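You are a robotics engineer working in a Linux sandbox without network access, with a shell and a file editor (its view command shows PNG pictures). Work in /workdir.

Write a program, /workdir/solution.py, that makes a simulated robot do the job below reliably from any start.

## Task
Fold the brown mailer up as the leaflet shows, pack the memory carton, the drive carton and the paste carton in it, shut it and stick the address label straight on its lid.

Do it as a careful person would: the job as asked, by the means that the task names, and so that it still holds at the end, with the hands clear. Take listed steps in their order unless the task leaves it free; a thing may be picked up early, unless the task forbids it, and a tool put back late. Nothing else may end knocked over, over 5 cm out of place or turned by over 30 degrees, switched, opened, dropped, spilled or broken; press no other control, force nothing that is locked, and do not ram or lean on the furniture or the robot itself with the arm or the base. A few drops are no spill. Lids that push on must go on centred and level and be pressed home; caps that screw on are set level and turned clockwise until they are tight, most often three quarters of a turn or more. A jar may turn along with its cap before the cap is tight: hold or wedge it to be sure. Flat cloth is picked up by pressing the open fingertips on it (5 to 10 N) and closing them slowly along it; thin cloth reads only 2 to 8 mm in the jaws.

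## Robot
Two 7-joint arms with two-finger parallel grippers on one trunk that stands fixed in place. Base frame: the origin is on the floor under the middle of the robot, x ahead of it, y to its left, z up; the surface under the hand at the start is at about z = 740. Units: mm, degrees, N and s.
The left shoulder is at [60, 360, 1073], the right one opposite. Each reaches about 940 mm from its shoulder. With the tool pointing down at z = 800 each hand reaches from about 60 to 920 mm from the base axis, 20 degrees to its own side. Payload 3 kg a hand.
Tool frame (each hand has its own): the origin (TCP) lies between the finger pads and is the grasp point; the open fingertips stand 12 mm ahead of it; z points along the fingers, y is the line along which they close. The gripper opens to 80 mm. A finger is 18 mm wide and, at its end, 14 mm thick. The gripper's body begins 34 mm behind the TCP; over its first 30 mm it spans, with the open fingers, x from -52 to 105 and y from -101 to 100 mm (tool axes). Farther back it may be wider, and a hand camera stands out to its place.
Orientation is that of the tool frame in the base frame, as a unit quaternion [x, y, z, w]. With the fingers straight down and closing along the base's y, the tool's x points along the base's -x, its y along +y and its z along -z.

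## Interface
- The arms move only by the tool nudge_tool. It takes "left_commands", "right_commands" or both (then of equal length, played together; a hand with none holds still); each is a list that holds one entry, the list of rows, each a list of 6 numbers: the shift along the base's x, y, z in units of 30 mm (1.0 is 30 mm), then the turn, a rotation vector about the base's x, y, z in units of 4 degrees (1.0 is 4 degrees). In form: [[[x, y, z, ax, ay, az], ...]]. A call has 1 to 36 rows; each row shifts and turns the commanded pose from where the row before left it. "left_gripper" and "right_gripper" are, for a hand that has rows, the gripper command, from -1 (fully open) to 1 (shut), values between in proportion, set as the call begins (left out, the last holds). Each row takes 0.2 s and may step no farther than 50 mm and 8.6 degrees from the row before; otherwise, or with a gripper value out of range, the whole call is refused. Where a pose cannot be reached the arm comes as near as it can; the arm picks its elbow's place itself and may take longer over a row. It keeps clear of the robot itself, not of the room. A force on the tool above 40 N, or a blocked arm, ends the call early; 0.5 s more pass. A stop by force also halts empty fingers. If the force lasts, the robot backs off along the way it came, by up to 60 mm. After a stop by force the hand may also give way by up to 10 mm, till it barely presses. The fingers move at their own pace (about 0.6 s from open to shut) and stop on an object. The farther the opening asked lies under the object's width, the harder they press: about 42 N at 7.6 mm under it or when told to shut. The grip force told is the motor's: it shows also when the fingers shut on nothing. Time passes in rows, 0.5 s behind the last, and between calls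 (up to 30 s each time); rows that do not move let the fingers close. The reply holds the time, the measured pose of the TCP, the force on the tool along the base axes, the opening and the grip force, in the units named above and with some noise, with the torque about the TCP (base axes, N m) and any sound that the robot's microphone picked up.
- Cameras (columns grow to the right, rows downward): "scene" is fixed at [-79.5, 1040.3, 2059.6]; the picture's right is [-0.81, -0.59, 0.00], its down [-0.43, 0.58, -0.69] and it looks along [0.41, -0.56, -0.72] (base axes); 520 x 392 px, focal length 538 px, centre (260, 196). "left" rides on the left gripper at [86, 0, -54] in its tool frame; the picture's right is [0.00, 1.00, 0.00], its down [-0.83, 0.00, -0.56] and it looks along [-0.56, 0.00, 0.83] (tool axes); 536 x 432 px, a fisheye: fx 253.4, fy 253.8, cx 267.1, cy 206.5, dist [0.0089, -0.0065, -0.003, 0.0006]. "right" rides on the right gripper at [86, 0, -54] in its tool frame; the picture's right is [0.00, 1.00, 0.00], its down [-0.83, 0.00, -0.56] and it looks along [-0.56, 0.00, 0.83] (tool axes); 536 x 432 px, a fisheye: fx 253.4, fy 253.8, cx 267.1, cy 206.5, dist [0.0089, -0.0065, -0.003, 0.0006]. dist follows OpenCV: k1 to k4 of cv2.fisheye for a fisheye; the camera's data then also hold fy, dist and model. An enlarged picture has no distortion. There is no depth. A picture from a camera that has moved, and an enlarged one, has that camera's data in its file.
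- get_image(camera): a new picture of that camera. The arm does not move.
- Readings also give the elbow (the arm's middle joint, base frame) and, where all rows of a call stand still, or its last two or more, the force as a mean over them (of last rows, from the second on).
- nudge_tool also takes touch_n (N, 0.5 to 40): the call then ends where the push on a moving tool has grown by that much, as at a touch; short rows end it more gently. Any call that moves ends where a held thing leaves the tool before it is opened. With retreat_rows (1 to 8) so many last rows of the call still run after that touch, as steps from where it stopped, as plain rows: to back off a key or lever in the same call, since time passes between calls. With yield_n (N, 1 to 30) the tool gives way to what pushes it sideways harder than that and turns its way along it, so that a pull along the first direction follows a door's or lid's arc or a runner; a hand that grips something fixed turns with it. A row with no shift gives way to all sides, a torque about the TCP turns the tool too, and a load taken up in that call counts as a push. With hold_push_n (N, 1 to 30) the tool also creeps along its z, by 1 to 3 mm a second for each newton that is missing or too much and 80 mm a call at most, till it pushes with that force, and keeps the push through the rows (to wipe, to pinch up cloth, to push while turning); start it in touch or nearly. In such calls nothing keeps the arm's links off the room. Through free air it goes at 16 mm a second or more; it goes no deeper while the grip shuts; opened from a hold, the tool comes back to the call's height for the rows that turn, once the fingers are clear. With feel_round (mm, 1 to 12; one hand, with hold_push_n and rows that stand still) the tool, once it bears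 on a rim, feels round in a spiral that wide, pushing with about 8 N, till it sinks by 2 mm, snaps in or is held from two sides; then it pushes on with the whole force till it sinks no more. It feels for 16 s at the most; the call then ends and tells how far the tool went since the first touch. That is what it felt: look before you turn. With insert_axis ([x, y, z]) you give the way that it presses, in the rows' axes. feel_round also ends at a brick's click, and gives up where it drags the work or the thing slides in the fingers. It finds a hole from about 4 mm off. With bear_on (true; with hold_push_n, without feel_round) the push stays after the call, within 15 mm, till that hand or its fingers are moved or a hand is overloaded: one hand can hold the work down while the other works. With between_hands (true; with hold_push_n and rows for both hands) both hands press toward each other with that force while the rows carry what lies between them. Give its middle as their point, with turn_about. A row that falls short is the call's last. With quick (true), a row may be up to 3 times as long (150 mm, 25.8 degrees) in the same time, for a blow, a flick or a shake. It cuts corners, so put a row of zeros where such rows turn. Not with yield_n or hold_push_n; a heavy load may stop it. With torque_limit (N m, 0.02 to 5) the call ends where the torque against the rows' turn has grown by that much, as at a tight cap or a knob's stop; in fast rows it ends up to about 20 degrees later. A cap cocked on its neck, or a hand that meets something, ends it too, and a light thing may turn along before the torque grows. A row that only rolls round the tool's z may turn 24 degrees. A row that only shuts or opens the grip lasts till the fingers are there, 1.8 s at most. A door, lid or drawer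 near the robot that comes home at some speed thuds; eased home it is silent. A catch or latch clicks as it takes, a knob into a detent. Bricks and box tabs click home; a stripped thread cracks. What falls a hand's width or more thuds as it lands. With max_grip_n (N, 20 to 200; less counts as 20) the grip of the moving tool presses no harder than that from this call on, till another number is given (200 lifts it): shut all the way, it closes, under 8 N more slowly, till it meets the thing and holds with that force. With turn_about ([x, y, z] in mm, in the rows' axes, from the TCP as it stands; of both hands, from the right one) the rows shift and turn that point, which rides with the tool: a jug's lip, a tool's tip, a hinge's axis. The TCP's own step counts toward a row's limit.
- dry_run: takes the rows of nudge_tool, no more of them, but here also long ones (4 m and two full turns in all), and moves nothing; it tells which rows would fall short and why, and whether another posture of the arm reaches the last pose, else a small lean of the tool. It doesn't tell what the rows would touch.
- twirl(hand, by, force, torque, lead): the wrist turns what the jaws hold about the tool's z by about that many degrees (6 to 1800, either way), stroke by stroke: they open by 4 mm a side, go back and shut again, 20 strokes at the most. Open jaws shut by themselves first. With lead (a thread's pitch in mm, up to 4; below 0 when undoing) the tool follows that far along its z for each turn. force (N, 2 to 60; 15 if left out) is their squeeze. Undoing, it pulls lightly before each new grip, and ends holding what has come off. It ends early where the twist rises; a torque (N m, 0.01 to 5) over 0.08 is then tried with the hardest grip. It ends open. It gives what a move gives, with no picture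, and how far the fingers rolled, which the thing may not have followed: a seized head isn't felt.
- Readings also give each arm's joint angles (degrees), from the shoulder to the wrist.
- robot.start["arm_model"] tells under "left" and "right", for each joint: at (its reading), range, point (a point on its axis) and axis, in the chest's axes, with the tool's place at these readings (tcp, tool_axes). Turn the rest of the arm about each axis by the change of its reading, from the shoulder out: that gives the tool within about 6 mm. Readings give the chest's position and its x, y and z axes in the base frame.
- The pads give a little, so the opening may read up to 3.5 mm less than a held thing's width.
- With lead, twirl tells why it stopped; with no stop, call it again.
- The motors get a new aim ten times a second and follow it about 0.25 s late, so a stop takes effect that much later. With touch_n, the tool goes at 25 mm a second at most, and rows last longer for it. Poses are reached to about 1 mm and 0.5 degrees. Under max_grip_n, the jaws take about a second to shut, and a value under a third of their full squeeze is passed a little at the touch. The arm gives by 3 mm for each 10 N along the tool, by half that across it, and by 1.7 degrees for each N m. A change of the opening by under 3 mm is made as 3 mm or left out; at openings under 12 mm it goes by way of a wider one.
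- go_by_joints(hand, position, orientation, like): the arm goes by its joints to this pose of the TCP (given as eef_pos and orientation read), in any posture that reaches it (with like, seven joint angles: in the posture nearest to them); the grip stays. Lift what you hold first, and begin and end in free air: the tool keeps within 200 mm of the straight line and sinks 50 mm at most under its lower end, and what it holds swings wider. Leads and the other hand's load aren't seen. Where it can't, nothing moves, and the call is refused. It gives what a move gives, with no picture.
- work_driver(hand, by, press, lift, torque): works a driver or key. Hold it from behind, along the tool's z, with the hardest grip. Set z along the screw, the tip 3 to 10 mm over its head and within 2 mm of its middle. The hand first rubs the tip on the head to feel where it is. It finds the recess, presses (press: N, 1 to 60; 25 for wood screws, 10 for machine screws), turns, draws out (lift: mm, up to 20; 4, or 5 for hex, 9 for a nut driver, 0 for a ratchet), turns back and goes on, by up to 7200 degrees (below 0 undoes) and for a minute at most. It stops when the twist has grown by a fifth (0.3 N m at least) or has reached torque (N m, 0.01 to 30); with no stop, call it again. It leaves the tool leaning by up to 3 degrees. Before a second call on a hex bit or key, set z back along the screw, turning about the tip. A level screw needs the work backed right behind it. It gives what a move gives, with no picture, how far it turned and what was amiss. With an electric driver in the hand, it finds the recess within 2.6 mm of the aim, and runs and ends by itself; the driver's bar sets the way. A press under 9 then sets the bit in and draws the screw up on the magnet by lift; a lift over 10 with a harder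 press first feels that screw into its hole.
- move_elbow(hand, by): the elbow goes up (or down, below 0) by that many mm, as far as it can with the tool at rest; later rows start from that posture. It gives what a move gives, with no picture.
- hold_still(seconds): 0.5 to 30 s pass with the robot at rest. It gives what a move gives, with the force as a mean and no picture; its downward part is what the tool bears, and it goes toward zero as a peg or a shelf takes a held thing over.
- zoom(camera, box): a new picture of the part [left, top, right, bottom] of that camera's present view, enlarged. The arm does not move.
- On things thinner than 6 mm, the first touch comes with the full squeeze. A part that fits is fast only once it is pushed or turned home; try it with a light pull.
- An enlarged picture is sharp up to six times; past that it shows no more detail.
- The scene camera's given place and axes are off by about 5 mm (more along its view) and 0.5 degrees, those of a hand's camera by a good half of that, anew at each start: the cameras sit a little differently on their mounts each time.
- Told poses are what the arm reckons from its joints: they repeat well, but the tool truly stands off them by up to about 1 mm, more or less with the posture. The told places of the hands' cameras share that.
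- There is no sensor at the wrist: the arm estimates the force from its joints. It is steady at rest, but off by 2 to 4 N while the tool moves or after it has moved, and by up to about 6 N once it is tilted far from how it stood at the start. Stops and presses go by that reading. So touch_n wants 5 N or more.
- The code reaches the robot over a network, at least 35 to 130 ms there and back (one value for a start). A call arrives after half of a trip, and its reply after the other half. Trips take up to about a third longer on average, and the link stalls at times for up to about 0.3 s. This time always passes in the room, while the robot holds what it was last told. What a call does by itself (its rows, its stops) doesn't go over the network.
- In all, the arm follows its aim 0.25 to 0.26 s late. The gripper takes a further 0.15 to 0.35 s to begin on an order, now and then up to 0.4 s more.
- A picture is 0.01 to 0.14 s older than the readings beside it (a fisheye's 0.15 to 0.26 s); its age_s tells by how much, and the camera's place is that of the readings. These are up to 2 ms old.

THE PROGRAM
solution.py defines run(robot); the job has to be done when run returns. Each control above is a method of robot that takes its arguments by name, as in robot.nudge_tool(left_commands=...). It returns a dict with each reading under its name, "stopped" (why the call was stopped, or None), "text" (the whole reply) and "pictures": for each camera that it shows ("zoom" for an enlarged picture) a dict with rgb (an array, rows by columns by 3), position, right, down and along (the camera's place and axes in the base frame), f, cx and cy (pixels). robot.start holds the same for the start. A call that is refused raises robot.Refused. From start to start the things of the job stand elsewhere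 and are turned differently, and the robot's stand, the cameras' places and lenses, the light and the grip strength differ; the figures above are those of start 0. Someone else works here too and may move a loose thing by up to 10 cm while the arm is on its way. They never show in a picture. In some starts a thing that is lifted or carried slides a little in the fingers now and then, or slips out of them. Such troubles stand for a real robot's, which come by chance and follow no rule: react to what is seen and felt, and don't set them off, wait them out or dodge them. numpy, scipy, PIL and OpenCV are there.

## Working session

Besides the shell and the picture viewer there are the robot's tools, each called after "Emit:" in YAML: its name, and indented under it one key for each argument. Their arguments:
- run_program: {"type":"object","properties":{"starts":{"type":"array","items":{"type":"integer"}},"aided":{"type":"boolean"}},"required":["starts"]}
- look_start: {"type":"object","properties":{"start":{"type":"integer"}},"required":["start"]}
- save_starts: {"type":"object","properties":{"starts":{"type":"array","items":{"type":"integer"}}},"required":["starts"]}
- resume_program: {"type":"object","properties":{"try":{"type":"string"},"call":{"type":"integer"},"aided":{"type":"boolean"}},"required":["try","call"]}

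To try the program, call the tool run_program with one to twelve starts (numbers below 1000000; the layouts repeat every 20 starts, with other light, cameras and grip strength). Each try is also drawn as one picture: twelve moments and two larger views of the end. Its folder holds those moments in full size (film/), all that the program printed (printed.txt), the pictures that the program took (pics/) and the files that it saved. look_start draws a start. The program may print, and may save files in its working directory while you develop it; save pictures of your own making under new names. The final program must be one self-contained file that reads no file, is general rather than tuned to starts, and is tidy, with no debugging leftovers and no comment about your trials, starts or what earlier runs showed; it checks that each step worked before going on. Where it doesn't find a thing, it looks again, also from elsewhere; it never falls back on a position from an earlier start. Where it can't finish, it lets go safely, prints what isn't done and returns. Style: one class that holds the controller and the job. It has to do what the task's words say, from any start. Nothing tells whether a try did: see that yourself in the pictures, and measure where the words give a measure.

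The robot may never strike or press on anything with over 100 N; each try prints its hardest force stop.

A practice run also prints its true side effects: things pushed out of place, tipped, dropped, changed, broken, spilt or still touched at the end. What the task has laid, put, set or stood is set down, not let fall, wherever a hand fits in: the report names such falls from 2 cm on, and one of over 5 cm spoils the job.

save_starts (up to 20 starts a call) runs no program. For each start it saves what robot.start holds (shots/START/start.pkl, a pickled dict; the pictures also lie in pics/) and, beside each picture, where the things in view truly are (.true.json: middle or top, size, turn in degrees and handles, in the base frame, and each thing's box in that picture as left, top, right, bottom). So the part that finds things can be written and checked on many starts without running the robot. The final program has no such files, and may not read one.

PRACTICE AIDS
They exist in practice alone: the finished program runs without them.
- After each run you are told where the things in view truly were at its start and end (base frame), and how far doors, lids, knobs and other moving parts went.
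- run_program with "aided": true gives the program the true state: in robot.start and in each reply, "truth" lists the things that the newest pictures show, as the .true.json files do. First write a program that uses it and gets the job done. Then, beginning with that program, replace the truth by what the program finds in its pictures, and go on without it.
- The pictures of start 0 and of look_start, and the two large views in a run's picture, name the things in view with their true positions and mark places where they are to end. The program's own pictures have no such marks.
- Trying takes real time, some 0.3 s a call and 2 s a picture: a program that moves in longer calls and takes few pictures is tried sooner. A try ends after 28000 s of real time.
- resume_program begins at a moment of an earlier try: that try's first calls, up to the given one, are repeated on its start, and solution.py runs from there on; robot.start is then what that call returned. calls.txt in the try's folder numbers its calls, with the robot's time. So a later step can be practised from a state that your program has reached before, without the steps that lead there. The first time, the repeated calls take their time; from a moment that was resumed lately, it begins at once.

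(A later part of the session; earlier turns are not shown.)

```bash
cd /workdir && cat src/b_see.py src/c_plan.py
```

```text
    # ---- Pictures ----

    def develop(self, hand, picture):
        """A picture with its colour maps, its camera's data and the parts that the robot hides."""
        rgb = np.asarray(picture['rgb'], np.float32)
        white = np.median(rgb[-22:-4, 200:336].reshape(-1, 3), axis=0)
        view = {key: picture[key] for key in ('f', 'fy', 'cx', 'cy', 'dist')}
        view.update(hand=hand, at=vec(*picture['position']),
                    axes=np.column_stack([picture[key] for key in ('right', 'down', 'along')]))
        logs = np.log(cv2.GaussianBlur(rgb * (white.mean() / white), (0, 0), 0.7) + 10)
        patch = logs[20:290:3, 110:430:3].reshape(-1, 3)
        greys = patch[np.ptp(patch, axis=1) < 0.16]
        if len(greys) > 500:
            logs -= np.median(greys - greys.mean(1, keepdims=True), axis=0)
        red, green, blue = logs.transpose(2, 0, 1)
        view['logs'] = logs
        view['card'] = ramp(red - blue, 0.06, 0.42) * ramp(green - blue - 0.5 * (red - green), -0.02, 0.06) \
            * ramp(red - green, -0.06, 0.02)
        view['memory'] = ramp(green - np.maximum(red, blue), 0.08, 0.24)
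        view['drive'] = ramp(np.minimum(blue - green, (blue - red) / 2), 0.04, 0.18)
        view['paste'] = ramp(red - green - 1.5 * np.maximum(green - blue, 0), 0.05, 0.22)
        for name in CARTONS:
            view[name] = np.maximum(view[name], ndimage.binary_erosion(ndimage.binary_fill_holes(view[name] > 0.5)))
        view['light'] = ramp(np.exp(logs.mean(2) - np.median(patch)), 0.45, 1.55)
        hidden = np.ones(red.shape, np.uint8)
        cv2.circle(hidden, (int(view['cx']), int(view['cy'])), 262, 0, -1)
        hidden[[0, 1, -2, -1]] = hidden[:, [0, 1, -2, -1]] = 1
        view['round'] = 1 - hidden.astype(np.float32)
        for owner in HAND.values():
            balls = self.balls(self.pose(owner), self.opening(owner))
            if owner == hand:
                balls = balls[balls[:, 3] < 45][:-1]
            else:
                arm = np.linspace(balls[-2, :3], self.reading[owner + '_elbow'], 8)
                balls = np.vstack([balls, np.column_stack([arm, np.full(8, 85)])])
            spots = self.project(view, balls[:, :3])
            sizes = np.arcsin(np.minimum(balls[:, 3] / np.linalg.norm(balls[:, :3] - view['at'], axis=1), 1))
            for spot, size in zip(spots, sizes):
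                cv2.circle(hidden, (int(spot[0]), int(spot[1])), int(1.05 * view['f'] * size + 2), 1, -1)
        view['seen'] = 1 - hidden.astype(np.float32)
        return view

    @staticmethod
    def balls(pose, opening):
        """Balls (x, y, z, radius) that cover a hand: fingers, body, wrist and, last, the camera."""
        parts = [(0, s * (opening / 2 + 7 + 12 * t), 5 - 38 * t, 13 + 5 * t) for s in (1, -1) for t in np.linspace(0, 1, 4)]
        parts += [(0, y, -67, 44) for y in np.linspace(-68, 68, 5)]
        parts += [(0, 0, -118, 70), (0, 0, -165, 62), (0, 0, -215, 62), (88, 0, -54, 25)]
        parts = np.array(parts, float)
        return np.column_stack([parts[:, :3] @ pose[1].T + pose[0], parts[:, 3]])

    def project(self, view, points):
        """Pixels of base-frame points in a fisheye view, allowing for how the camera sits on its mount."""
        mount = self.mounts[view['hand']]
        local = ((points - view['at']) @ view['axes'] - mount[:3]) @ turn(mount[3:], 1)
        radius = np.hypot(local[..., 0], local[..., 1]) + 1e-9
        angle = np.arctan2(radius, local[..., 2])
        bent = angle * np.polyval([*view['dist'][::-1], 1], np.minimum(angle, 1.4) ** 2) / radius
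        return np.stack([view['cx'] - 0.5 + view['f'] * bent * local[..., 0],
                         view['cy'] - 0.5 + view['fy'] * bent * local[..., 1]], axis=-1)

    @staticmethod
    def sample(image, pixels, order=1):
        return ndimage.map_coordinates(image, [pixels[..., 1], pixels[..., 0]], order=order)

    @staticmethod
    def outline(corners, step=4.0):
        """Points along a closed polygon."""
        corners = np.array(corners, float)
        return np.vstack([np.linspace(a, b, int(np.linalg.norm(b - a) / step) + 1, endpoint=False)
                          for a, b in zip(corners, np.roll(corners, -1, axis=0))])

    @staticmethod
    def spread(faces, step):
        """Points inside convex faces."""
        points = np.vstack([face.mean(0) + share * (face - face.mean(0)) for face in faces for share in (0.3, 0.6, 0.88)])
        return points[np.unique(np.round(points / step), axis=0, return_index=True)[1]]

    @staticmethod
    def placed(points, place):
        """Points of a thing that stands on the table at (x, y, heading)."""
        return points @ turn(Z, place[2]).T + vec(place[0], place[1], TABLE)

    def mailer_faces(self, folds, eye=None):
        """Outline of each panel in the mailer's frame: the face that shows from the eye, else the middle."""
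        moves, faces = {}, {}
        for name, (parent, crease, axis, _) in PANELS.items():
            rotation, shift = moves.get(parent, (np.eye(3), np.zeros(3)))
            if parent:
                bend, pivot = turn(axis, folds.get(name, 0)), vec(*crease, HALF)
                rotation, shift = rotation @ bend, shift + rotation @ (pivot - bend @ pivot)
            moves[name] = rotation, shift
            faces[name] = self.rims[name] @ rotation.T + shift
            if eye is not None:
                faces[name] += HALF * np.sign((eye - faces[name][0]) @ rotation[:, 2]) * rotation[:, 2]
        return faces

    def carton_faces(self, size):
        """The coloured faces of a carton; a white stripe runs along its top."""
        a, b, height = size[0] / 2, size[1] / 2, size[2]
        foot = oblong(-a, a, -b, b)
        faces = [[(*p, height) for p in oblong(-a, a, -0.2 * b, b)]]
        faces += [[(*p, 0), (*q, 0), (*q, height), (*p, height)] for p, q in zip(foot, foot[1:] + foot[:1])]
        return [self.outline(face, 3) for face in faces]

    def locate(self, views, colour, shape, inside, outside, guess, span, step, tries=4):
        """Looks for a thing within the span (x, y, heading) of the guess.

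        The inside points should show the colour and the outside ones should not. Gives its place
        and a score, which is above 0.5 for a good match.
        """
        maps = [(cv2.GaussianBlur(view[colour], (0, 0), 1.5) * 2 - 1) * view['seen'] for view in views]
        points = np.vstack([inside, outside])
        weights = np.r_[np.full(len(inside), 0.5 / len(inside)), np.full(len(outside), -0.5 / len(outside))]

        def ranked(centre, span, step):
            xs, ys, headings = (c + np.arange(-int(s / d), int(s / d) + 1) * d for c, s, d in zip(centre, span, step))
            shifts = np.stack(np.meshgrid(xs, ys, [TABLE], indexing='ij'), axis=-1).reshape(-1, 1, 3)
            scores = np.array([sum(self.sample(image, self.project(view, points @ turn(Z, heading).T + shifts), 0) @ weights
                                   for view, image in zip(views, maps)) for heading in headings])
            return [(scores[k].max(), vec(*shifts[scores[k].argmax(), 0, :2], wrap(headings[k])))
                    for k in np.argsort(-scores.max(1))]

        step, found = vec(*step), []
        for _, start in ranked(guess, span, step)[:tries]:
            start = ranked(start, step * 1.01, step / 3)[0][1]
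            place, agree, _ = self.fit(views, colour, shape, start, (10, 10, 8))
            seen = sum(self.sample(view['seen'], self.project(view, self.placed(points, place)), 0) @ abs(weights) for view in views)
            found.append(((ranked(place, (0, 0, 0), step)[0][0] / max(seen, 0.4) + agree) / 2, place))
        score, place = max(found, key=lambda entry: entry[0])
        return place, score

    def edges(self, view, colour, faces, reach):
        """Where the picture has the edges that belong to the silhouette of the faces.

        Gives the indices of the outline points that found one, their normals and the edges' offsets
        along them, and how many points were looking.
        """
        rings = [self.project(view, face) for face in faces]
        filled = np.zeros(view['seen'].shape, np.uint8)
        for ring in rings:
            cv2.fillPoly(filled, [np.round(ring * 8).astype(np.int32)], 1, shift=3)
        pixels = np.vstack(rings)
        tangents = np.vstack([np.roll(ring, -1, axis=0) - np.roll(ring, 1, axis=0) for ring in rings])
        normals = tangents[:, ::-1] * (1, -1) / (np.linalg.norm(tangents, axis=1, keepdims=True) + 1e-9)
        ahead, behind = (sum(self.sample(filled, pixels + s * k * normals, 0).astype(int) for k in (2, 4)) for s in (1, -1))
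        normals *= np.sign(behind - ahead)[:, None]
        steps = np.arange(-reach - 3, reach + 3.1, 0.5)
        lines = pixels[:, None] + steps[:, None] * normals[:, None]
        index = np.flatnonzero((abs(behind - ahead) == 2) & (self.sample(view['seen'], lines, 0).min(1) > 0))
        slope = -ndimage.gaussian_filter1d(self.sample(view[colour], lines[index]), 2, axis=1, order=1, mode='nearest')
        peak = (slope * np.exp(-0.5 * (steps / reach) ** 2))[:, 5:-5].argmax(1) + 5
        before, top, after = (slope[np.arange(len(index)), peak + k] for k in (-1, 0, 1))
        found = (top > (0.02 if colour == 'light' else 0.04)) & (top > 0.97 * np.maximum(before, after))
        offsets = steps[peak] + np.clip(0.25 * (after - before) / np.maximum(2 * top - before - after, 1e-6), -0.5, 0.5)
        keep = index[found]
        return keep, normals[keep], (pixels[keep] * normals[keep]).sum(1) + offsets[found], len(index)

    def fit(self, views, colour, shape, guess, slack, reaches=(10, 5, 3, 2)):
        """Fits the values of shape(values, view), a list of faces, to the edges of a colour map.

        The slack tells how far each value may be off. Gives the values, the share of the outline that
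        agrees with them, and how uncertain each value remains.
        """
        guess, slack = np.array(guess, float), np.array(slack, float)
        values = guess.copy()
        for reach in reaches:
            matches = [self.edges(view, colour, shape(values, view), reach) for view in views]

            def misses(trial):
                return np.concatenate([(self.project(view, np.vstack(shape(trial, view))[keep]) * normals).sum(1) - aims
                                       for view, (keep, normals, aims, _) in zip(views, matches)])

            miss = misses(values)
            slopes = np.column_stack([(misses(values + nudge) - miss) / 0.05 for nudge in 0.05 * np.eye(len(values))])
            change = np.zeros(len(values))
            for scale in np.geomspace(reach, reach / 4, 5):
                weights = 0.3 / (1 + ((miss + slopes @ change) / scale) ** 2) ** 2
                normal = slopes.T * weights @ slopes + np.diag(slack ** -2)
                change = -np.linalg.solve(normal, slopes.T * weights @ miss + (values - guess) / slack ** 2)
            values = values + change
        agree = np.count_nonzero(abs(misses(values)) < 1.6) / max(sum(match[3] for match in matches), 25)
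        return values, agree, np.sqrt(np.diag(np.linalg.inv(normal)))

    def mailer_shape(self, values, view, folds):
        eye = (view['at'] - vec(values[0], values[1], TABLE)) @ turn(Z, values[2])
        return [self.placed(face, values) for face in self.mailer_faces(folds, eye).values()]

    def calibrate(self, views, place):
        """Finds how both cameras sit on their mounts from views of the flat blank, and the blank's place."""
        def shape(values, view):
            self.mounts = {LEFT: values[3:9], RIGHT: values[9:]}
            return self.mailer_shape(values, view, {})

        values, agree, _ = self.fit(views, 'card', shape, [*place, *np.zeros(12)],
                                    [30, 30, 10] + [3, 3, 3, 0.35, 0.35, 0.35] * 2, (10, 6, 4, 3, 2, 2))
        return values[:3], agree

    def find_mailer(self, views, guess, span):
        faces = self.mailer_faces(self.folds).values()
        low, high = np.vstack(list(faces)).min(0) - 25, np.vstack(list(faces)).max(0) + 25
        outside = self.outline([(*p, 0) for p in oblong(low[0], high[0], low[1], high[1])], 60)
        return self.locate(views, 'card', lambda values, view: self.mailer_shape(values, view, self.folds),
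                           self.spread(faces, 28), outside, guess, span, (24, 24, 10), 2)

    def silhouette(self, view, place, folds):
        filled = np.zeros(view['seen'].shape, np.uint8)
        for face in self.mailer_shape(place, view, folds):
            cv2.fillPoly(filled, [np.round(self.project(view, face) * 8).astype(np.int32)], 1, shift=3)
        return filled

    def overlap(self, views, place):
        """How well the mailer at a place covers the card that the views show near it, from 0 to 1."""
        shared = either = 0
        for view in views:
            filled = self.silhouette(view, place, self.folds)
            near = cv2.dilate(filled, np.ones((31, 31), np.uint8)) * view['seen']
            card = np.maximum(view['card'], filled * np.max([view[name] for name in CARTONS], axis=0)) > 0.4
            shared += (near * (card & (filled > 0))).sum()
            either += (near * (card | (filled > 0))).sum()
        return shared / max(either, 2000)

    def scan(self, views, names):
        """The angles of the named folds, in coarse steps, at which the mailer's silhouette covers the card best."""
        gains = [(np.minimum(view['card'], 0.8) - 0.4) * view['seen'] for view in views]

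        def score(angles):
            folds = {**self.folds, **dict(zip(names, angles))}
            return sum((self.silhouette(view, self.place, folds) * gain).sum() for view, gain in zip(views, gains)) \
                - 0.5 * sum(abs(folds[name] - self.folds[name]) for name in names)

        expected = tuple(self.folds[name] for name in names)
        return dict(zip(names, max([expected, *itertools.product(range(0, 121, 12), repeat=len(names))], key=score)))

    def refine(self, views, slack, folds=()):
        """Fits the mailer's place and the named folds; the raised lid and its flaps may be a little off meanwhile."""
        names = [*folds, *(name for name in LOOSE if name not in folds and self.folds['back'] > 25)]
        values = self.fit(views, 'card', lambda values, view: self.mailer_shape(values, view, {**self.folds, **dict(zip(names, values[3:]))}),
                          [*self.place, *(self.folds[name] for name in names)],
                          [slack, slack, slack / 2] + [8 if name in folds else LOOSE[name] for name in names])[0]
        self.place = values[:3]
        self.folds.update(zip(folds, values[3:]))

    def look(self, *hands, folds=()):
        """Updates the mailer's place and the named folds from new pictures. Gives how far it was from its last place."""
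        views, before = [self.picture(hand) for hand in hands], self.place
        self.refine(views, 6)
        if self.overlap(views, self.place) < 0.8:
            self.place = max(self.place, self.find_mailer(views, before, (125, 125, 40))[0], key=lambda place: self.overlap(views, place))
        if folds:
            self.folds.update(self.scan(views, folds))
            self.refine(views, 4, folds)
        if self.overlap(views, self.place) < 0.65:
            self.place = before
            raise RuntimeError('the mailer is not seen')
        if self.holder:
            self.hold(self.holder, self.held_by)
        return self.distance(before, self.place)

    @staticmethod
    def distance(place, other):
        return np.hypot(*(place - other)[:2]) + 1.5 * abs(wrap(place[2] - other[2]))

    def find_carton(self, views, name, guess, span):
        length, width, height = CARTONS[name][0]
        faces = self.carton_faces(CARTONS[name][0])
        outside = self.outline([(*p, height / 2) for p in oblong(-length / 2 - 14, length / 2 + 14, -width / 2 - 14, width / 2 + 14)], 14)
        return self.locate(views, name, lambda values, view: [self.placed(face, values) for face in faces],
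                           self.spread(faces, 11), outside, guess, (span, span, 170), (12, 12, 20))

    def find_label(self, views, guess, span):
        """The label lies on the black feeder; its heading runs from its free end toward the feeder."""
        face = self.outline([(*p, LABEL_HEIGHT) for p in oblong(-42.5, 42.5, -30, 30)], 3)
        dark = [(u, v, LABEL_HEIGHT) for u in range(-2, 95, 12) for v in range(-48, 49, 12) if abs(v) > 38 or u > 50]
        return self.locate(views, 'light', lambda values, view: [self.placed(face, values)],
                           self.spread([face], 11), dark, guess, span, (14, 14, 14), 6)

    def map_table(self, views):
        """Finds the table's near and right edges and where the bare table ends at the back."""
        ring = self.placed(self.outline([(*p, 0) for p in oblong(-100, 270, -200, 200)], 10), self.place)
        votes = np.zeros(GRID.shape[:2])
        for view in views:
            logs = cv2.GaussianBlur(view['logs'], (0, 0), 1.2)
            slope = np.hypot(*(cv2.Sobel(logs, cv2.CV_32F, 1 - k, k) / 8 for k in (0, 1))).max(2)
            smooth = (slope < 0.015) & (view['seen'] > 0) & (view['card'] < 0.3)
            patches, _ = ndimage.label(ndimage.binary_opening(smooth, iterations=2))
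            hits = np.bincount(self.sample(patches, self.project(view, ring), 0), minlength=patches.max() + 1)
            hits[0] = 0
            bare = ndimage.binary_dilation((hits >= 4)[patches], iterations=3)
            pixels = self.project(view, GRID)
            votes += self.sample(view['seen'], pixels, 0) * (3.0 * self.sample(bare, pixels, 0) - 2)
        bare = ndimage.binary_opening(votes > 0, iterations=2)
        things = np.vstack([self.carton_rim(name, place) for name, place in self.cartons.items()]
                           + [self.placed(self.rims['floor'], self.place)])
        self.near_edge, self.right_edge = (self.table_edge(views, things.min(0), axis) for axis in (0, 1))
        things = np.vstack([things, self.feeder_rim(), *(self.placed(rim, self.place) for rim in self.rims.values())])
        bare[tuple(np.clip((things - GRID[0, 0])[:, :2] // CELL, 0, np.subtract(bare.shape, 1)).astype(int).T)] = True
        ends = ndimage.grey_closing(np.where(bare, GRID[..., 0], 0).max(0), 30)
        self.back = np.column_stack([ends, GRID[0, :, 1:]])[(ends > things[:, 0].mean()) & (GRID[0, :, 1] > self.right_edge + 35)][::2]

    def table_edge(self, views, corner, axis):
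        """The first straight edge that crosses an axis, going down that axis from a point on the table."""
        down, across = np.eye(3)[axis], np.eye(3)[1 - axis]
        lines = vec(*corner[:2], TABLE) - np.arange(-5, 200, 2.5)[:, None, None] * down + np.linspace(0, 550, 60)[:, None] * across
        marks = counts = shown = 0
        for view in views:
            inner, outer = (self.project(view, lines + k * down) for k in (5, -5))
            seen = self.sample(view['seen'], inner, 0) * self.sample(view['seen'], outer, 0)
            things = np.max([view[name] for name in CARTONS], axis=0)
            bare = seen * (self.sample(np.maximum(view['card'], things), inner, 0) < 0.3) * (self.sample(things, outer, 0) < 0.3)
            contrast = np.max([abs(self.sample(logs, inner) - self.sample(logs, outer)) for logs in view['logs'].transpose(2, 0, 1)], axis=0)
            marks, counts, shown = marks + (bare * ramp(contrast, 0.02, 0.08)).sum(1), counts + bare.sum(1), shown + seen.sum(1)
        return lines[np.argmax(marks / np.maximum(counts, 0.4 * shown + 10) > 0.6), 0, axis] - 5

    def carton_rim(self, name, place, room=0):
        length, width, _ = CARTONS[name][0]
        return self.placed(self.outline([(*p, 0) for p in oblong(-length / 2, length / 2, -width / 2 - room, width / 2 + room)], 12), place)

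    def feeder_rim(self):
        half = [(-43, 30), (-19, 30), (-19, 60), (100, 60)]
        return self.placed(self.outline([(*p, 0) for p in half + mirrored(half, 1, -1)[::-1]], 12), self.label)

    # ---- Room to work ----

    @staticmethod
    def zone(polygons):
        """Distance to a set of polygons in the mailer's frame, below zero inside, on a raster of 2 mm."""
        free = np.ones((600, 600), np.uint8)
        for polygon in polygons:
            cv2.fillPoly(free, [np.round(np.array(polygon) / 2 + 300).astype(np.int32)], 0)
        return 2 * (ndimage.distance_transform_edt(free) - ndimage.distance_transform_edt(1 - free))

    @staticmethod
    def gaps(zone, points, places):
        """Distances from base-frame points to a zone, with the mailer at each of the places."""
        offsets = (points[:, 0] - places[..., :1]) + 1j * (points[:, 1] - places[..., 1:2])
        local = offsets * np.exp(-1j * np.radians(places[..., 2:]))
        return zone[tuple(np.clip(part / 2 + 300.5, 0, 599).astype(int) for part in (local.imag, local.real))]

    @staticmethod
    def carton_grip(heading):
        return downward(wrap(2 * (heading + 110)) / 2 - 110, 5)

    def route(self, goals, bulge):
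        """Places that the blank passes on its way to each goal."""
        shares = np.linspace(0, 1, 13)[1:, None]
        change = goals[..., None, :] - self.place
        change[..., 2] = wrap(change[..., 2])
        return self.place + shares * change + np.sin(np.pi * shares) * vec(*bulge, 0)

    def plan(self):
        """Chooses where to fold the blank, its way there, and new places for cartons that are in the way."""
        blank, hands, fingers, lid = (self.zone(polygons) for polygons in (BLANK, BLANK + HANDS, BLANK + FINGERS, BESIDE_BOX))
        goals = np.stack(np.meshgrid(np.arange(400, 601, 10.0), np.arange(-160, 261, 10.0), np.arange(-20, 31, 5.0)), -1).reshape(-1, 3)
        feeder = self.feeder_rim()
        costs = (((goals - WORK_PLACE) / (40, 110, 15)) ** 2).sum(1)
        costs += 12 * lack(10, abs(goals[:, 2] - 0.06 * goals[:, 1])) ** 2
        for side, hand in HAND.items():
            for u, v, wanted, weight in WRISTS:
                wrists = goals[:, :2] + polar(goals[:, 2], u, side * v).T
                costs += weight * lack(np.linalg.norm(wrists - SHOULDER[hand], axis=1), wanted) ** 2
        costs += lack(self.gaps(hands, feeder, goals).min(1), 18) ** 2 + lack(self.gaps(hands, self.back, goals).min(1), 5) ** 2
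        for corner in oblong(-40, 30, -240, 240) + oblong(-90, 30, -100, 100):
            spots = goals[:, :2] + polar(goals[:, 2], *corner).T
            costs += lack(spots[:, 0] - self.near_edge, 0) ** 2 + lack(spots[:, 1] - self.right_edge, 15) ** 2
        goals, costs = goals[np.argsort(costs)[:1500]], np.sort(costs)[:1500]
        in_way = {name: (self.gaps(fingers, self.carton_rim(name, place), goals).min(1) < 7)
                  | (self.gaps(lid, place[None], goals)[:, 0] < 0)
                  | (np.linalg.norm(place[:2] - SHOULDER[RIGHT]) > REACH + 15) for name, place in self.cartons.items()}
        options = []
        for bulge in [(0, 0)] + [polar(angle, size) for size in (35, 70, 110) for angle in range(0, 360, 45)]:
            routes = self.route(goals, bulge)
            total = costs + np.hypot(*bulge) / 40 + lack(routes[..., 0].min(1) - self.near_edge, 35) ** 2
            for points, wanted in ((feeder, 8), (self.back, 0)):
                wanted = min(wanted, self.gaps(blank, points, self.place).min())
                total += lack(self.gaps(blank, points, routes).min((1, 2)), wanted) ** 2
            moved = {name: in_way[name] | (self.gaps(blank, self.carton_rim(name, place), routes).min((1, 2)) < 5)
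                     for name, place in self.cartons.items()}
            total += 1.5 * sum(moved.values())
            options += [(total[k], routes[k], [name for name in moved if moved[name][k]]) for k in np.argsort(total)[:300]]
        options.sort(key=lambda option: option[0])
        for cost, route, names in options[:1] + options[1:40:3] + options[40:3000:25]:
            places = dict(self.cartons)
            for name in names:
                places[name] = self.parking(name, places, route, blank, fingers, lid)
                if places[name] is None:
                    break
            else:
                return route, {name: places[name] for name in names}, cost
        raise RuntimeError('there is no room to fold the mailer')

    def parking(self, name, places, route, blank, fingers, lid):
        """The nearest place where a carton is out of the way and easy to pick up again, or None."""
        spots = GRID[::2, ::2].reshape(-1, 3)
        reach = np.linalg.norm(spots[:, :2] - SHOULDER[RIGHT], axis=1)
        keep = (reach < REACH - 10) & (self.gaps(lid, spots, route[-1]) > 8) & (self.gaps(fingers, spots, route[-1]) > 20)
        keep &= ((spots - vec(*route[-1, :2], TABLE)) @ turn(Z, route[-1, 2]))[:, 1] < -120
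        keep &= spots[:, 0] < np.interp(spots[:, 1], self.back[:, 1], ndimage.minimum_filter1d(self.back[:, 0], 21)) - 70
        spots, best = spots[keep & (spots[:, 0] > self.near_edge) & (spots[:, 1] > self.right_edge)], (np.inf, None)
        for heading in range(0, 180, 30):
            rims, rooms = (spots[:, None] + self.carton_rim(name, (0, 0, heading), room) * (1, 1, 0) for room in (0, 22))

            def gap(zone, where, points=rims):
                return self.gaps(zone, points.reshape(-1, 3), where).reshape(len(where), *points.shape[:2]).min((0, 2))

            free = (rims[..., 0].min(1) > self.near_edge + 5) & (rims[..., 1].min(1) > self.right_edge + 5)
            cramp = NEAR - np.linalg.norm((spots - WRIST * self.carton_grip(heading)[:, 2])[:, :2] - SHOULDER[RIGHT], axis=1)
            free &= cramp < 86
            free &= (gap(fingers, route[-1:]) > 12) & (gap(blank, np.vstack([self.place, route])) > 12)
            for other, place in places.items():
                if other != name:
                    length, width, _ = CARTONS[other][0]
                    local = abs((rooms - vec(*place[:2], TABLE)) @ turn(Z, place[2]))
                    free &= np.maximum(local[..., 0] - length / 2, local[..., 1] - width / 2).min(1) > 14
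            costs = np.linalg.norm(spots[:, :2] - places[name][:2], axis=1) + abs(wrap(2 * (heading - places[name][2]))) / 6
            costs += 4 * np.maximum(cramp - 15, 0)
            if free.any() and costs[free].min() < best[0]:
                best = costs[free].min(), vec(*spots[free][costs[free].argmin(), :2], heading)
        return best[1]

    def box_place(self):
        """Where the packed box suits both arms and leaves them room."""
        goals = np.stack(np.meshgrid(np.arange(420, 561, 10.0), np.arange(-120, 201, 10.0), (0, 5, 10)), -1).reshape(-1, 3)
        zone = self.zone(SHUTTING)
        costs = (((goals - BOX_PLACE) / (20, 50, 6)) ** 2).sum(1)
        costs += lack(self.gaps(zone, self.feeder_rim(), goals).min(1), 15) ** 2 + lack(self.gaps(zone, self.back, goals).min(1), 0) ** 2 / 4
        costs += lack(goals[:, 0] - self.near_edge, 60) ** 2 + lack(goals[:, 1] - self.right_edge, 130) ** 2
        return goals[costs.argmin()]
```

```bash
cd /workdir && sed -n 1,450p src/d_job.py
```

```text
    # ---- Poses on the mailer ----

    def tcp(self, point, rotation):
        return self.placed(vec(*point), self.place), turn(Z, self.place[2]) @ rotation

    def tip(self, point, rotation):
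        return self.tcp(vec(*point) - TIP * rotation[:, 2], rotation)

    def along(self, direction):
        return turn(Z, self.place[2]) @ direction

    def local(self, point):
        return (point - vec(*self.place[:2], TABLE)) @ turn(Z, self.place[2])

    def pin_pose(self, u, v, lean, height):
        return self.tip((u, v, 2 * HALF + polar(lean, 9)[1] + height), downward(np.sign(v) * 90, lean))

    def flap_pose(self, flap, side, angle, under=0, gap=0, up=0):
        """The shut fingertips at the free edge of a flap that stands at an angle, or so far under that edge."""
        (u, v), outward, length, camera, lean, aside = FLAPS[flap]
        narrow = outward == camera
        edge = polar(angle, length, -HALF) - polar(max(angle, 90 if narrow else 105), under)
        u, v = vec(u, v + (aside if under else 0)) + polar(outward, edge[0] + gap + (8 if narrow else 12.5))
        return self.tip((u, side * v, HALF + edge[1] + up), downward(side * camera, np.interp(angle, (50, 100), (0, lean))))

    def flap_axis(self, flap, side, angle):
        """From the free edge of a flap toward its crease."""
        flat, up = polar(angle)
        return -self.along(vec(*polar(side * FLAPS[flap][1], flat), up))

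    def front_pose(self, side, angle, radius=57):
        out, up = polar(angle, radius)
        return self.tcp((-56.5 - out, side * 65, HALF + up), turn(Y, angle - 90) @ downward(side * 90, 15))

    def ear_pose(self, side, angle, height=40):
        """One finger of the half-open hand behind a front ear."""
        out, back = polar(angle, 38, -HALF)
        return self.tip((back - 84.5 + np.interp(angle, (75, 105), (-18, 0)), side * (104 + out), height),
                        turn(Y, np.interp(angle, (0, 50), (9, 0))) @ downward(side * 90, np.interp(angle, (-20, 75), (-10, 12))))

    def wing_grip(self, back, wing, bend=0, radius=47):
        """The jaws on the right wing, by which the back wall is first raised."""
        lid = rising(back + bend)
        flat, up = polar(wing)
        out = -flat * Y + up * rising(back + bend + 90)
        return self.tcp(vec(56.5, -87.5, HALF) + 68 * rising(back) + 66 * lid + radius * out, frame(-out, -lid))

    def corner_pose(self, side, back, lid, away=0, slant=36, v=74, radius=93):
        """The jaws on a side edge of the lid."""
        up = rising(back + lid)
        c, s = polar(slant)
        fingers = -(c * side * Y + s * up)
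        return self.tip(vec(56.5, side * v, HALF) + 68 * rising(back) + radius * up - away * fingers, frame(fingers, s * side * Y - c * up))

    def inner_grip(self, side, outer, inner, radius=52):
        """The jaws on an inner wall, given its slope and that of its outer wall."""
        v, z = vec(98, HALF) + polar(outer, 68.3) + polar(outer + (inner - outer) / 4, 6.8) + polar(inner, radius)
        return self.tcp((-6, side * v, z), turn(X, side * (inner - 90)) @ downward(180, 8))

    def straddle_pose(self, side, opening, v, z, lean):
        """The jaws over a side wall, with the edge of the outer pad at (v, z)."""
        rotation = turn(X, -side * lean) @ downward(180, np.interp(v, (150, 215), (8, 0)))
        v, z = vec(v, z) + polar(90 - lean, TIP, opening / 2)
        return self.tcp((-6, side * v, z), rotation)

    def wing_pose(self, side, angle, radius=38, gap=0):
        """The shut fingers lie behind a wing of the upright lid."""
        rotation = frame(vec(0, *polar(15, -1)) * (1, side, 1), -Z)
        normal, out = vec(*polar(side * angle), 0), vec(*polar(side * (angle + 90)), 0)
        gap += HALF + 9 * abs(rotation[:, 0] @ normal) + 14 * abs(rotation[:, 1] @ normal)
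        return self.tip(LID_HINGE + (0, side * 87, 66) + radius * out + gap * normal, rotation)

    def tuck_grip(self, tuck, away=0, lid=0):
        """The right jaws on the side edge of the tuck flap."""
        position, rotation = self.corner_pose(-1, 90, 0, away, 15, 68, 151)
        offset, bend = position - self.placed(LID_HINGE + LID_LENGTH * Z, self.place), turn(self.along(-Y), lid + tuck)
        return self.placed(LID_HINGE + LID_LENGTH * rising(90 + lid), self.place) + bend @ offset, bend @ rotation @ turn(Z, 180)

    def fork_pose(self, lid, opening, reach=62, gap=0):
        """The right jaws astride the ridge of lid and tuck; the rear fingertip lies on the lid, so far from the ridge."""
        rotation = turn(Y, np.interp(lid, (0, 63, 70, 80), (52, -11, -9, 0))) @ downward(-90)
        point = LID_HINGE - 14 * Y + (LID_LENGTH - reach) * rising(90 + lid) + (HALF + gap) * rising(lid)
        return self.tip(point + opening / 2 * rotation[:, 1], rotation)

    # ---- Holding the mailer ----

    def planar(self, hand):
        position, rotation = self.pose(hand)
        return vec(*(position + TIP * rotation[:, 2])[:2], bearing(rotation[:, 1]))

    def hold(self, hand, by):
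        self.holder, self.held_by, self.anchor = hand, by, (self.planar(hand), self.place)

    def follow(self):
        """The mailer goes where the hand that holds it goes."""
        (then, place), now = self.anchor, self.planar(self.holder)
        change = wrap(now[2] - then[2])
        self.place = vec(*(now[:2] + polar(change, *(place - then)[:2])), wrap(place[2] + change))

    def hover(self, hand, pose, height, grip, folds=()):
        """Hops to pose() and looks at the mailer from there, again and again if it has been moved."""
        if self.postures[hand] == FROM_ABOVE and self.reading[hand + '_joint angles'][1] < 35:
            self.rest(hand)
        for _ in range(4):
            self.hop(hand, pose(), height, grip)
            if self.look(hand, folds=folds) < 12:
                return
            if self.held_by == 'pin':
                break
        raise RuntimeError('the mailer has moved')

    def away(self, hand, height=180):
        """Takes a hand to its side of the mailer, from where it sees all of it."""
        heading = np.clip(self.place[2], -30, 30)
        position = self.placed(vec(60 if self.folds['back'] < 25 else -25, SIDE[hand] * 255, height), (*self.place[:2], heading))
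        self.hop(hand, (position, downward(heading + SIDE[hand] * 90)), height - 70)

    def bear(self, hand):
        """Sets the push of a pinning hand to 25 N."""
        self.shift(hand, (self.force(hand) - 25 * Z) * (0.4, 0.4, 0.36), 3)

    def pin(self, hand, u, v, lean, level=0):
        """Holds the mailer down with both fingertips."""
        self.move(hand, [self.pin_pose(u, v, lean, level + 4)], 30)
        self.move(hand, [self.pin_pose(u, v, lean, level - 9)], 4)
        self.bear(hand)
        self.hold(hand, 'pin')

    def put_pin(self, hand, u, v, lean):
        self.hover(hand, lambda: self.pin_pose(u, v, lean, 100), 100, 80)
        self.pin(hand, u, v, lean)

    def renew_hold(self):
        """A force stop makes both hands give way."""
        if self.held_by == 'pin' and self.force(self.holder)[2] < 15:
            self.aim[self.holder] = self.pose(self.holder)
            self.bear(self.holder)
            self.bear(self.holder)
        if self.held_by == 'lid' and self.force(self.holder)[2] < 7:
            self.press_down(self.holder, 16)

    def release(self, away=70):
        hand = self.holder
        if self.held_by == 'pin':
            self.follow()
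            self.move(hand, [(self.pose(hand)[0] + away * Z, self.aim[hand][1])], 35)
        else:
            self.grip(hand, 44)
            self.shift(hand, -away * self.aim[hand][1][:, 2])
        self.holder = self.held_by = None

    def clamp(self, hand, what, thickest=7):
        self.grip(hand, 0)
        if not 1.2 < self.opening(hand) < thickest:
            raise RuntimeError(f'the {what} is not in the jaws')

    # ---- Folding ----

    def loosen(self, hand, flap, side, force):
        """Pushes on the edge of a flat flap and lifts it, so that it stays open by a finger's width."""
        def pose(angle=0, gap=0, up=0):
            return self.flap_pose(flap, side, angle, 0, gap, up)

        self.move(hand, [pose(0, -14, 6)], 30)
        self.move(hand, [pose(0, -14)], 3)
        level = self.pose(hand)[0][2] - pose(up=2 * HALF)[0][2]
        self.move(hand, [pose(0, -14, 6), pose(0, 6, 6)], 10)
        for _ in range(4):
            self.renew_hold()
            low, pushing = pose(0, 6, level + 0.65), 0
            if not self.play({hand: [shifted(low, 2 * Z), low, low]}, 8):
                error = self.pose(hand)[0][2] - low[0][2]
                if abs(error) > 0.8:
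                    self.shift(hand, -error / 2 * Z)
                self.push(hand, self.flap_axis(flap, side, 0), force, [low] * 7)
                self.follow()
            if not self.reading['stopped']:
                pushing = self.push(hand, self.flap_axis(flap, side, 20), force,
                                    [pose(angle) for angle in (0, 1.5, 4, 7, 10, 14, 18, 22, 26, 30, 34, 38, 42, 42, 42)])
                self.follow()
            height = self.local(self.pose(hand)[0])[2] - 8
            clear = self.pose(hand)[0] - 7 * self.flap_axis(flap, side, 0) + 3 * Z, self.aim[hand][1]
            self.move(hand, [clear, pose(0, 0, 0.8 * height + 4), pose(0, 7, 0.4 * height + 4)])
            self.aim[hand] = self.pose(hand)[0], self.aim[hand][1]
            self.follow()
            if pushing > 3.5:
                return level
        raise RuntimeError(f'the {flap} does not come up')

    def bend(self, hand, flap, side, level, top, dwell, press=0):
        """Gets under a loosened flap and bends it far enough over for it to spring back to where it should stand."""
        def pose(angle, under=11, gap=0, up=0):
            return self.flap_pose(flap, side, angle, under, gap, up)

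        low = pose(0, 0.01, 5, level + 2.5)
        self.move(hand, [low], 20)
        self.push(hand, self.flap_axis(flap, side, 0), 8, [low] * 8)
        self.push(hand, self.flap_axis(flap, side, 10), 8, [pose(angle, 10) for angle in (9, 12, 16, 21, 27, 33, 39, 45, 51, 57)])
        if self.reading['stopped']:
            raise RuntimeError(self.reading['stopped'])
        self.follow()
        self.move(hand, [pose(angle) for angle in (*range(70, top, 8), top)], 13)
        for _ in range(3 if press else 0):
            self.push(hand, self.flap_axis(flap, side, 60), press, [self.aim[hand]] * 16)
            if not self.reading['stopped']:
                break
            self.renew_hold()
        self.wait(dwell)
        self.move(hand, [pose(angle) for angle in np.linspace(top, top / 2, 4)[1:]] + [pose(top / 2, 1, 12, 15)], 28)
        self.follow()

    def lift_flap(self, flap, side, force, top, dwell):
        hand, name = HAND[side], f'{HAND[side]} {flap}'
        self.renew_hold()
        self.hover(hand, lambda: self.flap_pose(flap, side, 0, 0, -14, 100), 100, 0, [name])
        level = self.loosen(hand, flap, side, force) if self.folds[name] < 10 else 0
        self.bend(hand, flap, side, level, top, dwell)
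        self.folds[name] = 0.56 * top

    def check_fold(self, hand, name, least):
        self.away(hand)
        self.look(hand, folds=[name])
        if self.folds[name] < least:
            raise RuntimeError(f'the {name} is not folded')

    def front_is_near(self):
        """Whether the front wall lies too near the right shoulder for that arm."""
        return np.linalg.norm(self.placed(-125 * X, self.place)[:2] - SHOULDER[RIGHT]) < 340

    def raise_front(self):
        if self.folds['front'] > 70:
            return
        facing = 1 if abs(self.place[2]) < 90 else -1
        cramped = self.gaps(self.zone([oblong(40, 140, 0, facing * 172)]), self.feeder_rim(), self.place).min() < 12
        worker, holder = (LEFT, RIGHT) if cramped or self.front_is_near() or self.place[2] < -20 else (RIGHT, LEFT)
        side = SIDE[worker] * facing
        for _ in range(3):
            self.play({holder: self.winding(holder, self.pin_pose(60, -side * 38, 20, 90)),
                       worker: self.winding(worker, self.flap_pose('front', side, 0, 0, -14, 100))}, 48, 8.5, {holder: 80, worker: 0})
            if self.look(LEFT, RIGHT) < 12:
                break
        self.pin(holder, 60, -side * 38, 20)
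        if self.look(worker) > 12:
            raise RuntimeError('the mailer has moved')
        level = self.loosen(worker, 'front', side, 10) if self.folds['front'] < 10 else 0
        self.release(10)
        self.pin(holder, 120, -side * 42, 18)
        self.bend(worker, 'front', side, level, 134, 3, 26)
        self.folds['front'] = 86
        self.release(100)
        self.away(holder)
        self.check_fold(worker, 'front', 70)

    def take_front(self, side):
        hand = HAND[side]
        if self.holder == hand:
            return
        if self.holder:
            self.release()
        self.away(HAND[-side])
        self.hover(hand, lambda: self.front_pose(side, 86, 125), 110, 44)
        self.move(hand, [self.front_pose(side, 86)])
        self.clamp(hand, 'front wall')
        self.folds['front'] = 86
        self.hold(hand, 'front')

    def slide(self, route):
        """The hand that holds the mailer slides it through the places."""
        position, rotation = self.aim[self.holder]
        poses = [(self.placed(self.local(position), place) + Z, turn(Z, place[2] - self.place[2]) @ rotation) for place in route]
        self.move(self.holder, poses[:-1] + [shifted(poses[-1], -Z)], 12, 4)
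        self.follow()

    def carry_blank(self):
        self.take_front(1 if self.front_is_near() else -1)
        self.slide(self.work_place)

    def fold_front_ear(self, side):
        hand, name = HAND[side], f'{HAND[side]} front ear'
        self.take_front(-side)
        self.hover(hand, lambda: self.ear_pose(side, -24, 100), 100, 50)
        self.move(hand, [self.ear_pose(side, -24)], 30)
        self.move(hand, [self.ear_pose(side, angle) for angle in range(-10, 125, 12)], 20)
        self.move(hand, [self.tip((-51.3, side * 69, 40), turn(Y, -3) @ downward(side * 90, 12))] * 3, 8, grip=20)
        self.wait(3)
        self.move(hand, [self.ear_pose(side, angle) for angle in (122, 100, 85)] + [self.ear_pose(side, 85, 90)], 20, grip=50)
        self.folds[name] = 87
        self.check_fold(hand, name, 60)

    def pin_beside(self, side, u):
        """The hand on one side pins the lid's root while the other one works."""
        if (self.holder, self.held_by) != (HAND[side], 'pin'):
            if self.holder:
                self.release()
            self.away(HAND[-side])
            self.put_pin(HAND[side], u, side * 58, 10)

    def fold_back_ear(self, side):
        self.pin_beside(-side, 100 if side > 0 else 135)
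        self.lift_flap('back ear', side, 9, 150, 3)
        self.check_fold(HAND[side], f'{HAND[side]} back ear', 60)

    def raise_back(self):
        """Creases the back wall by way of the right wing, and ends with the right hand holding the lid upright."""
        if self.folds['back'] > 25:
            return
        if self.folds['right wing'] < 40:
            self.pin_beside(1, 135)
            self.lift_flap('wing', -1, 9, 105, 2)
            self.check_fold(RIGHT, 'right wing', 40)
            self.release()
        self.put_pin(LEFT, 0, 200, 5)
        self.rest(RIGHT, FROM_SIDE)
        self.hover(RIGHT, lambda: self.wing_grip(0, 62, radius=95), 100, 44)
        self.move(RIGHT, [self.wing_grip(0, 62)], 20)
        self.clamp(RIGHT, 'wing')
        self.move(RIGHT, [self.wing_grip(back, np.interp(back, (0, 80), (62, 0)), min(5, back / 2))
                          for back in (5, 10, 15, 20, 28, 36, 44, 52, 60, 68, 76, 84, 91)], 25, 8.5)
        self.wait(3)
        self.move(RIGHT, [self.wing_grip(back, np.interp(back, (44, 85), (25, 0)), 2) for back in range(84, 43, -8)], 28, 8.5)
        self.folds.update({'back': 42, 'right wing': 24})
        self.grip(RIGHT, 76, 3)
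        self.move(RIGHT, [self.corner_pose(-1, 42, 2, 0, 15, 124, 76), self.corner_pose(-1, 42, 2, 0, 34, 104, 88),
                          self.corner_pose(-1, 42, 2)], 20, 8)
        self.folds['right wing'] = 2
        self.stand_lid(-1)

    def stand_lid(self, side):
        """Grips the lid's corner, stands the back wall upright on the table and lets the other hand go."""
        hand = HAND[side]
        self.clamp(hand, 'lid')
        self.move(hand, [self.corner_pose(side, back, np.interp(back, (42, 60), (2, 10))) for back in range(round(self.folds['back']) + 8, 85, 8)]
                  + [self.corner_pose(side, *LID_HOLD)], 20, 8.5)
        self.press_down(hand, 16, 10)
        self.folds.update(back=89, lid=2)
        if self.held_by == 'lid':
            self.leave_lid(-side)
            self.press_down(hand, 16)
        elif self.holder:
            self.release(100)
        self.hold(hand, 'lid')

    def leave_lid(self, side):
        """Lets go of the lid's corner, and on the way turns the wing back out of the side wall's way."""
        behind = self.corner_pose(side, 89, 1, v=122, radius=74)
        spread = shifted(behind, self.along(40 * X))
        self.grip(HAND[side], 44)
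        self.move(HAND[side], [self.corner_pose(side, 89, 1, v=105, radius=100), behind, spread, spread, spread], 15)
        self.move(HAND[side], [behind, self.corner_pose(side, 89, 1, 60, v=122, radius=74)])

    def take_lid(self, side):
        """The hand on one side takes the lid's corner, if need be from the other hand."""
        hand, back, lid = HAND[side], self.folds['back'], self.folds['lid']
        if self.holder == hand:
            return
        if back < 75:
            self.take_front(-side)
        self.rest(hand, FROM_SIDE)
        if self.held_by == 'lid':
            self.hop(hand, self.corner_pose(side, back, lid, 70), 150, 50)
        else:
            self.hover(hand, lambda: self.corner_pose(side, back, lid, 70), 150, 50 if back > 75 else 76)
        self.move(hand, [self.corner_pose(side, back, lid)], 20)
        self.stand_lid(side)

    def crease_wall(self, side):
        """Raises a side wall by its inner wall, which leaves both standing half way."""
        hand = HAND[side]
        if self.folds[f'{hand} inner'] < 35:
            self.lift_flap('inner', side, 8, 112, 1)
        self.move(hand, [self.straddle_pose(side, 45, 230, 90, 22)], 30, grip=45)
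        self.move(hand, [self.straddle_pose(side, 45, 205, 24, 22), self.inner_grip(side, 2, 66)], 15)
        self.grip(hand, 20)
        self.clamp(hand, 'inner wall')
        self.folds.update({f'{hand} outer': 46, f'{hand} inner': 46})
        self.move(hand, [self.inner_grip(side, *slopes) for slopes in
                         ((12, 74), (24, 82), (35, 90), (50, 99), (60, 104), (70, 109), (80, 113), (90, 116))], 12)
        self.wait(3.5)
        self.move(hand, [self.inner_grip(side, *slopes) for slopes in ((75, 108), (60, 100), (50, 95))], 15)
        self.grip(hand, 58, 3)
        self.move(hand, [self.inner_grip(side, 50, 95, 100)])

    def seat_wall(self, side):
        """Pinches the doubled wall, which brings its tabs over the slots, and presses them in with the palm.

        A hard pinch creases the wall; only a light one lets the inner wall slide down.
        """
        hand, pose, hard = HAND[side], self.straddle_pose(side, 9.5, 99.4, 33, 0), True
        for _ in range(7):
            pinch = [shifted(pose, rise * Z) for rise in np.linspace(-1, 3 * hard, 6)]
            if self.play({hand: pinch}, grips={hand: 0 if hard else 9.5}):
                self.play({hand: pinch[2:]})
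            pose = vec(*self.pose(hand)[0][:2], pose[0][2]), pose[1]
            closed = self.opening(hand) < 12.5
            if closed and not hard:
                self.push(hand, -Z, 29, [pose] * 9)
            hard = not closed
            self.play({hand: [shifted(self.pose(hand), Z)] * 3}, grips={hand: 30})
            self.push(hand, -Z, 24, [pose] * 6)
            self.play({hand: [shifted(self.pose(hand), 5 * Z)] * 2}, grips={hand: 26})
            if self.clicks >= 2:
                return

    def fold_wall(self, side):
        hand = HAND[side]

        def jaws(opening, *path):
            return [self.straddle_pose(side, opening, *point) for point in path]

        self.take_lid(-side)
        self.rest(hand)
        if self.folds[f'{hand} outer'] < 25:
            self.crease_wall(side)
        self.clicks = 0
        self.move(hand, jaws(58, (240, 120, 35), (215, 50, 45)), 30, grip=58)
        self.move(hand, jaws(58, (150, 38, 45)), 12)
        self.move(hand, jaws(58, (124, 44, 42), (110, 50, 34)), 10)
        self.move(hand, jaws(58, (100, 55, 25), (98.5, 52, 12)), 8)
        self.play({hand: jaws(40, (98.5, 46, 5), (98.5, 37, 0))}, 8, grips={hand: 40})
        self.play({hand: jaws(24, (99, 34, 0))}, 8, grips={hand: 24})
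        self.seat_wall(side)
        self.play({hand: [shifted(self.pose(hand), 6 * Z)] * 3}, 4, grips={hand: 40})
        self.shift(hand, 70 * Z, 25)
        self.folds.update({f'{hand} outer': 90, f'{hand} top': 90, f'{hand} inner': 90,
                           f'{hand} front ear': 90, f'{hand} back ear': 90, 'front': 88})
        self.move(hand, [self.tcp((-25, side * 130, 140), self.aim[hand][1]), self.tcp((-10, side * 240, 150), downward(180))], 45)
        if self.clicks < 2:
            self.folds.update({f'{hand} outer': 52, f'{hand} top': 50, f'{hand} inner': 60})
            raise RuntimeError(f'the {hand} wall has not latched')
        self.look(hand, folds=[f'{hand} outer'])
        if self.folds[f'{hand} outer'] < 70:
            raise RuntimeError(f'the {hand} wall has sprung open')
        self.folds[f'{hand} outer'] = 90

    # ---- Cartons ----

    def seek(self, hand, find, place):
        """Finds a thing near its last place, else from higher up and from elsewhere."""
        views = []
        for x, y, z in [(None, None, None), (*place[:2], 1010), (450, SIDE[hand] * 250, 1080), (650, SIDE[hand] * 250, 1050), (500, 0, 1080)]:
            if x:
                self.play({hand: [shifted(self.aim[hand], Z * max(1010 - self.aim[hand][0][2], 0))]}, 48)
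                self.play({hand: self.winding(hand, (vec(min(x, 750), y, z), downward(180, -15)))}, 48, 8.5, {hand: 80})
            views = views[-1:] + [self.picture(hand)]
            found, score = find(views, place, 320 if x else 115)
            if score > 0.5:
                return found
        raise RuntimeError('a thing is not found')
```

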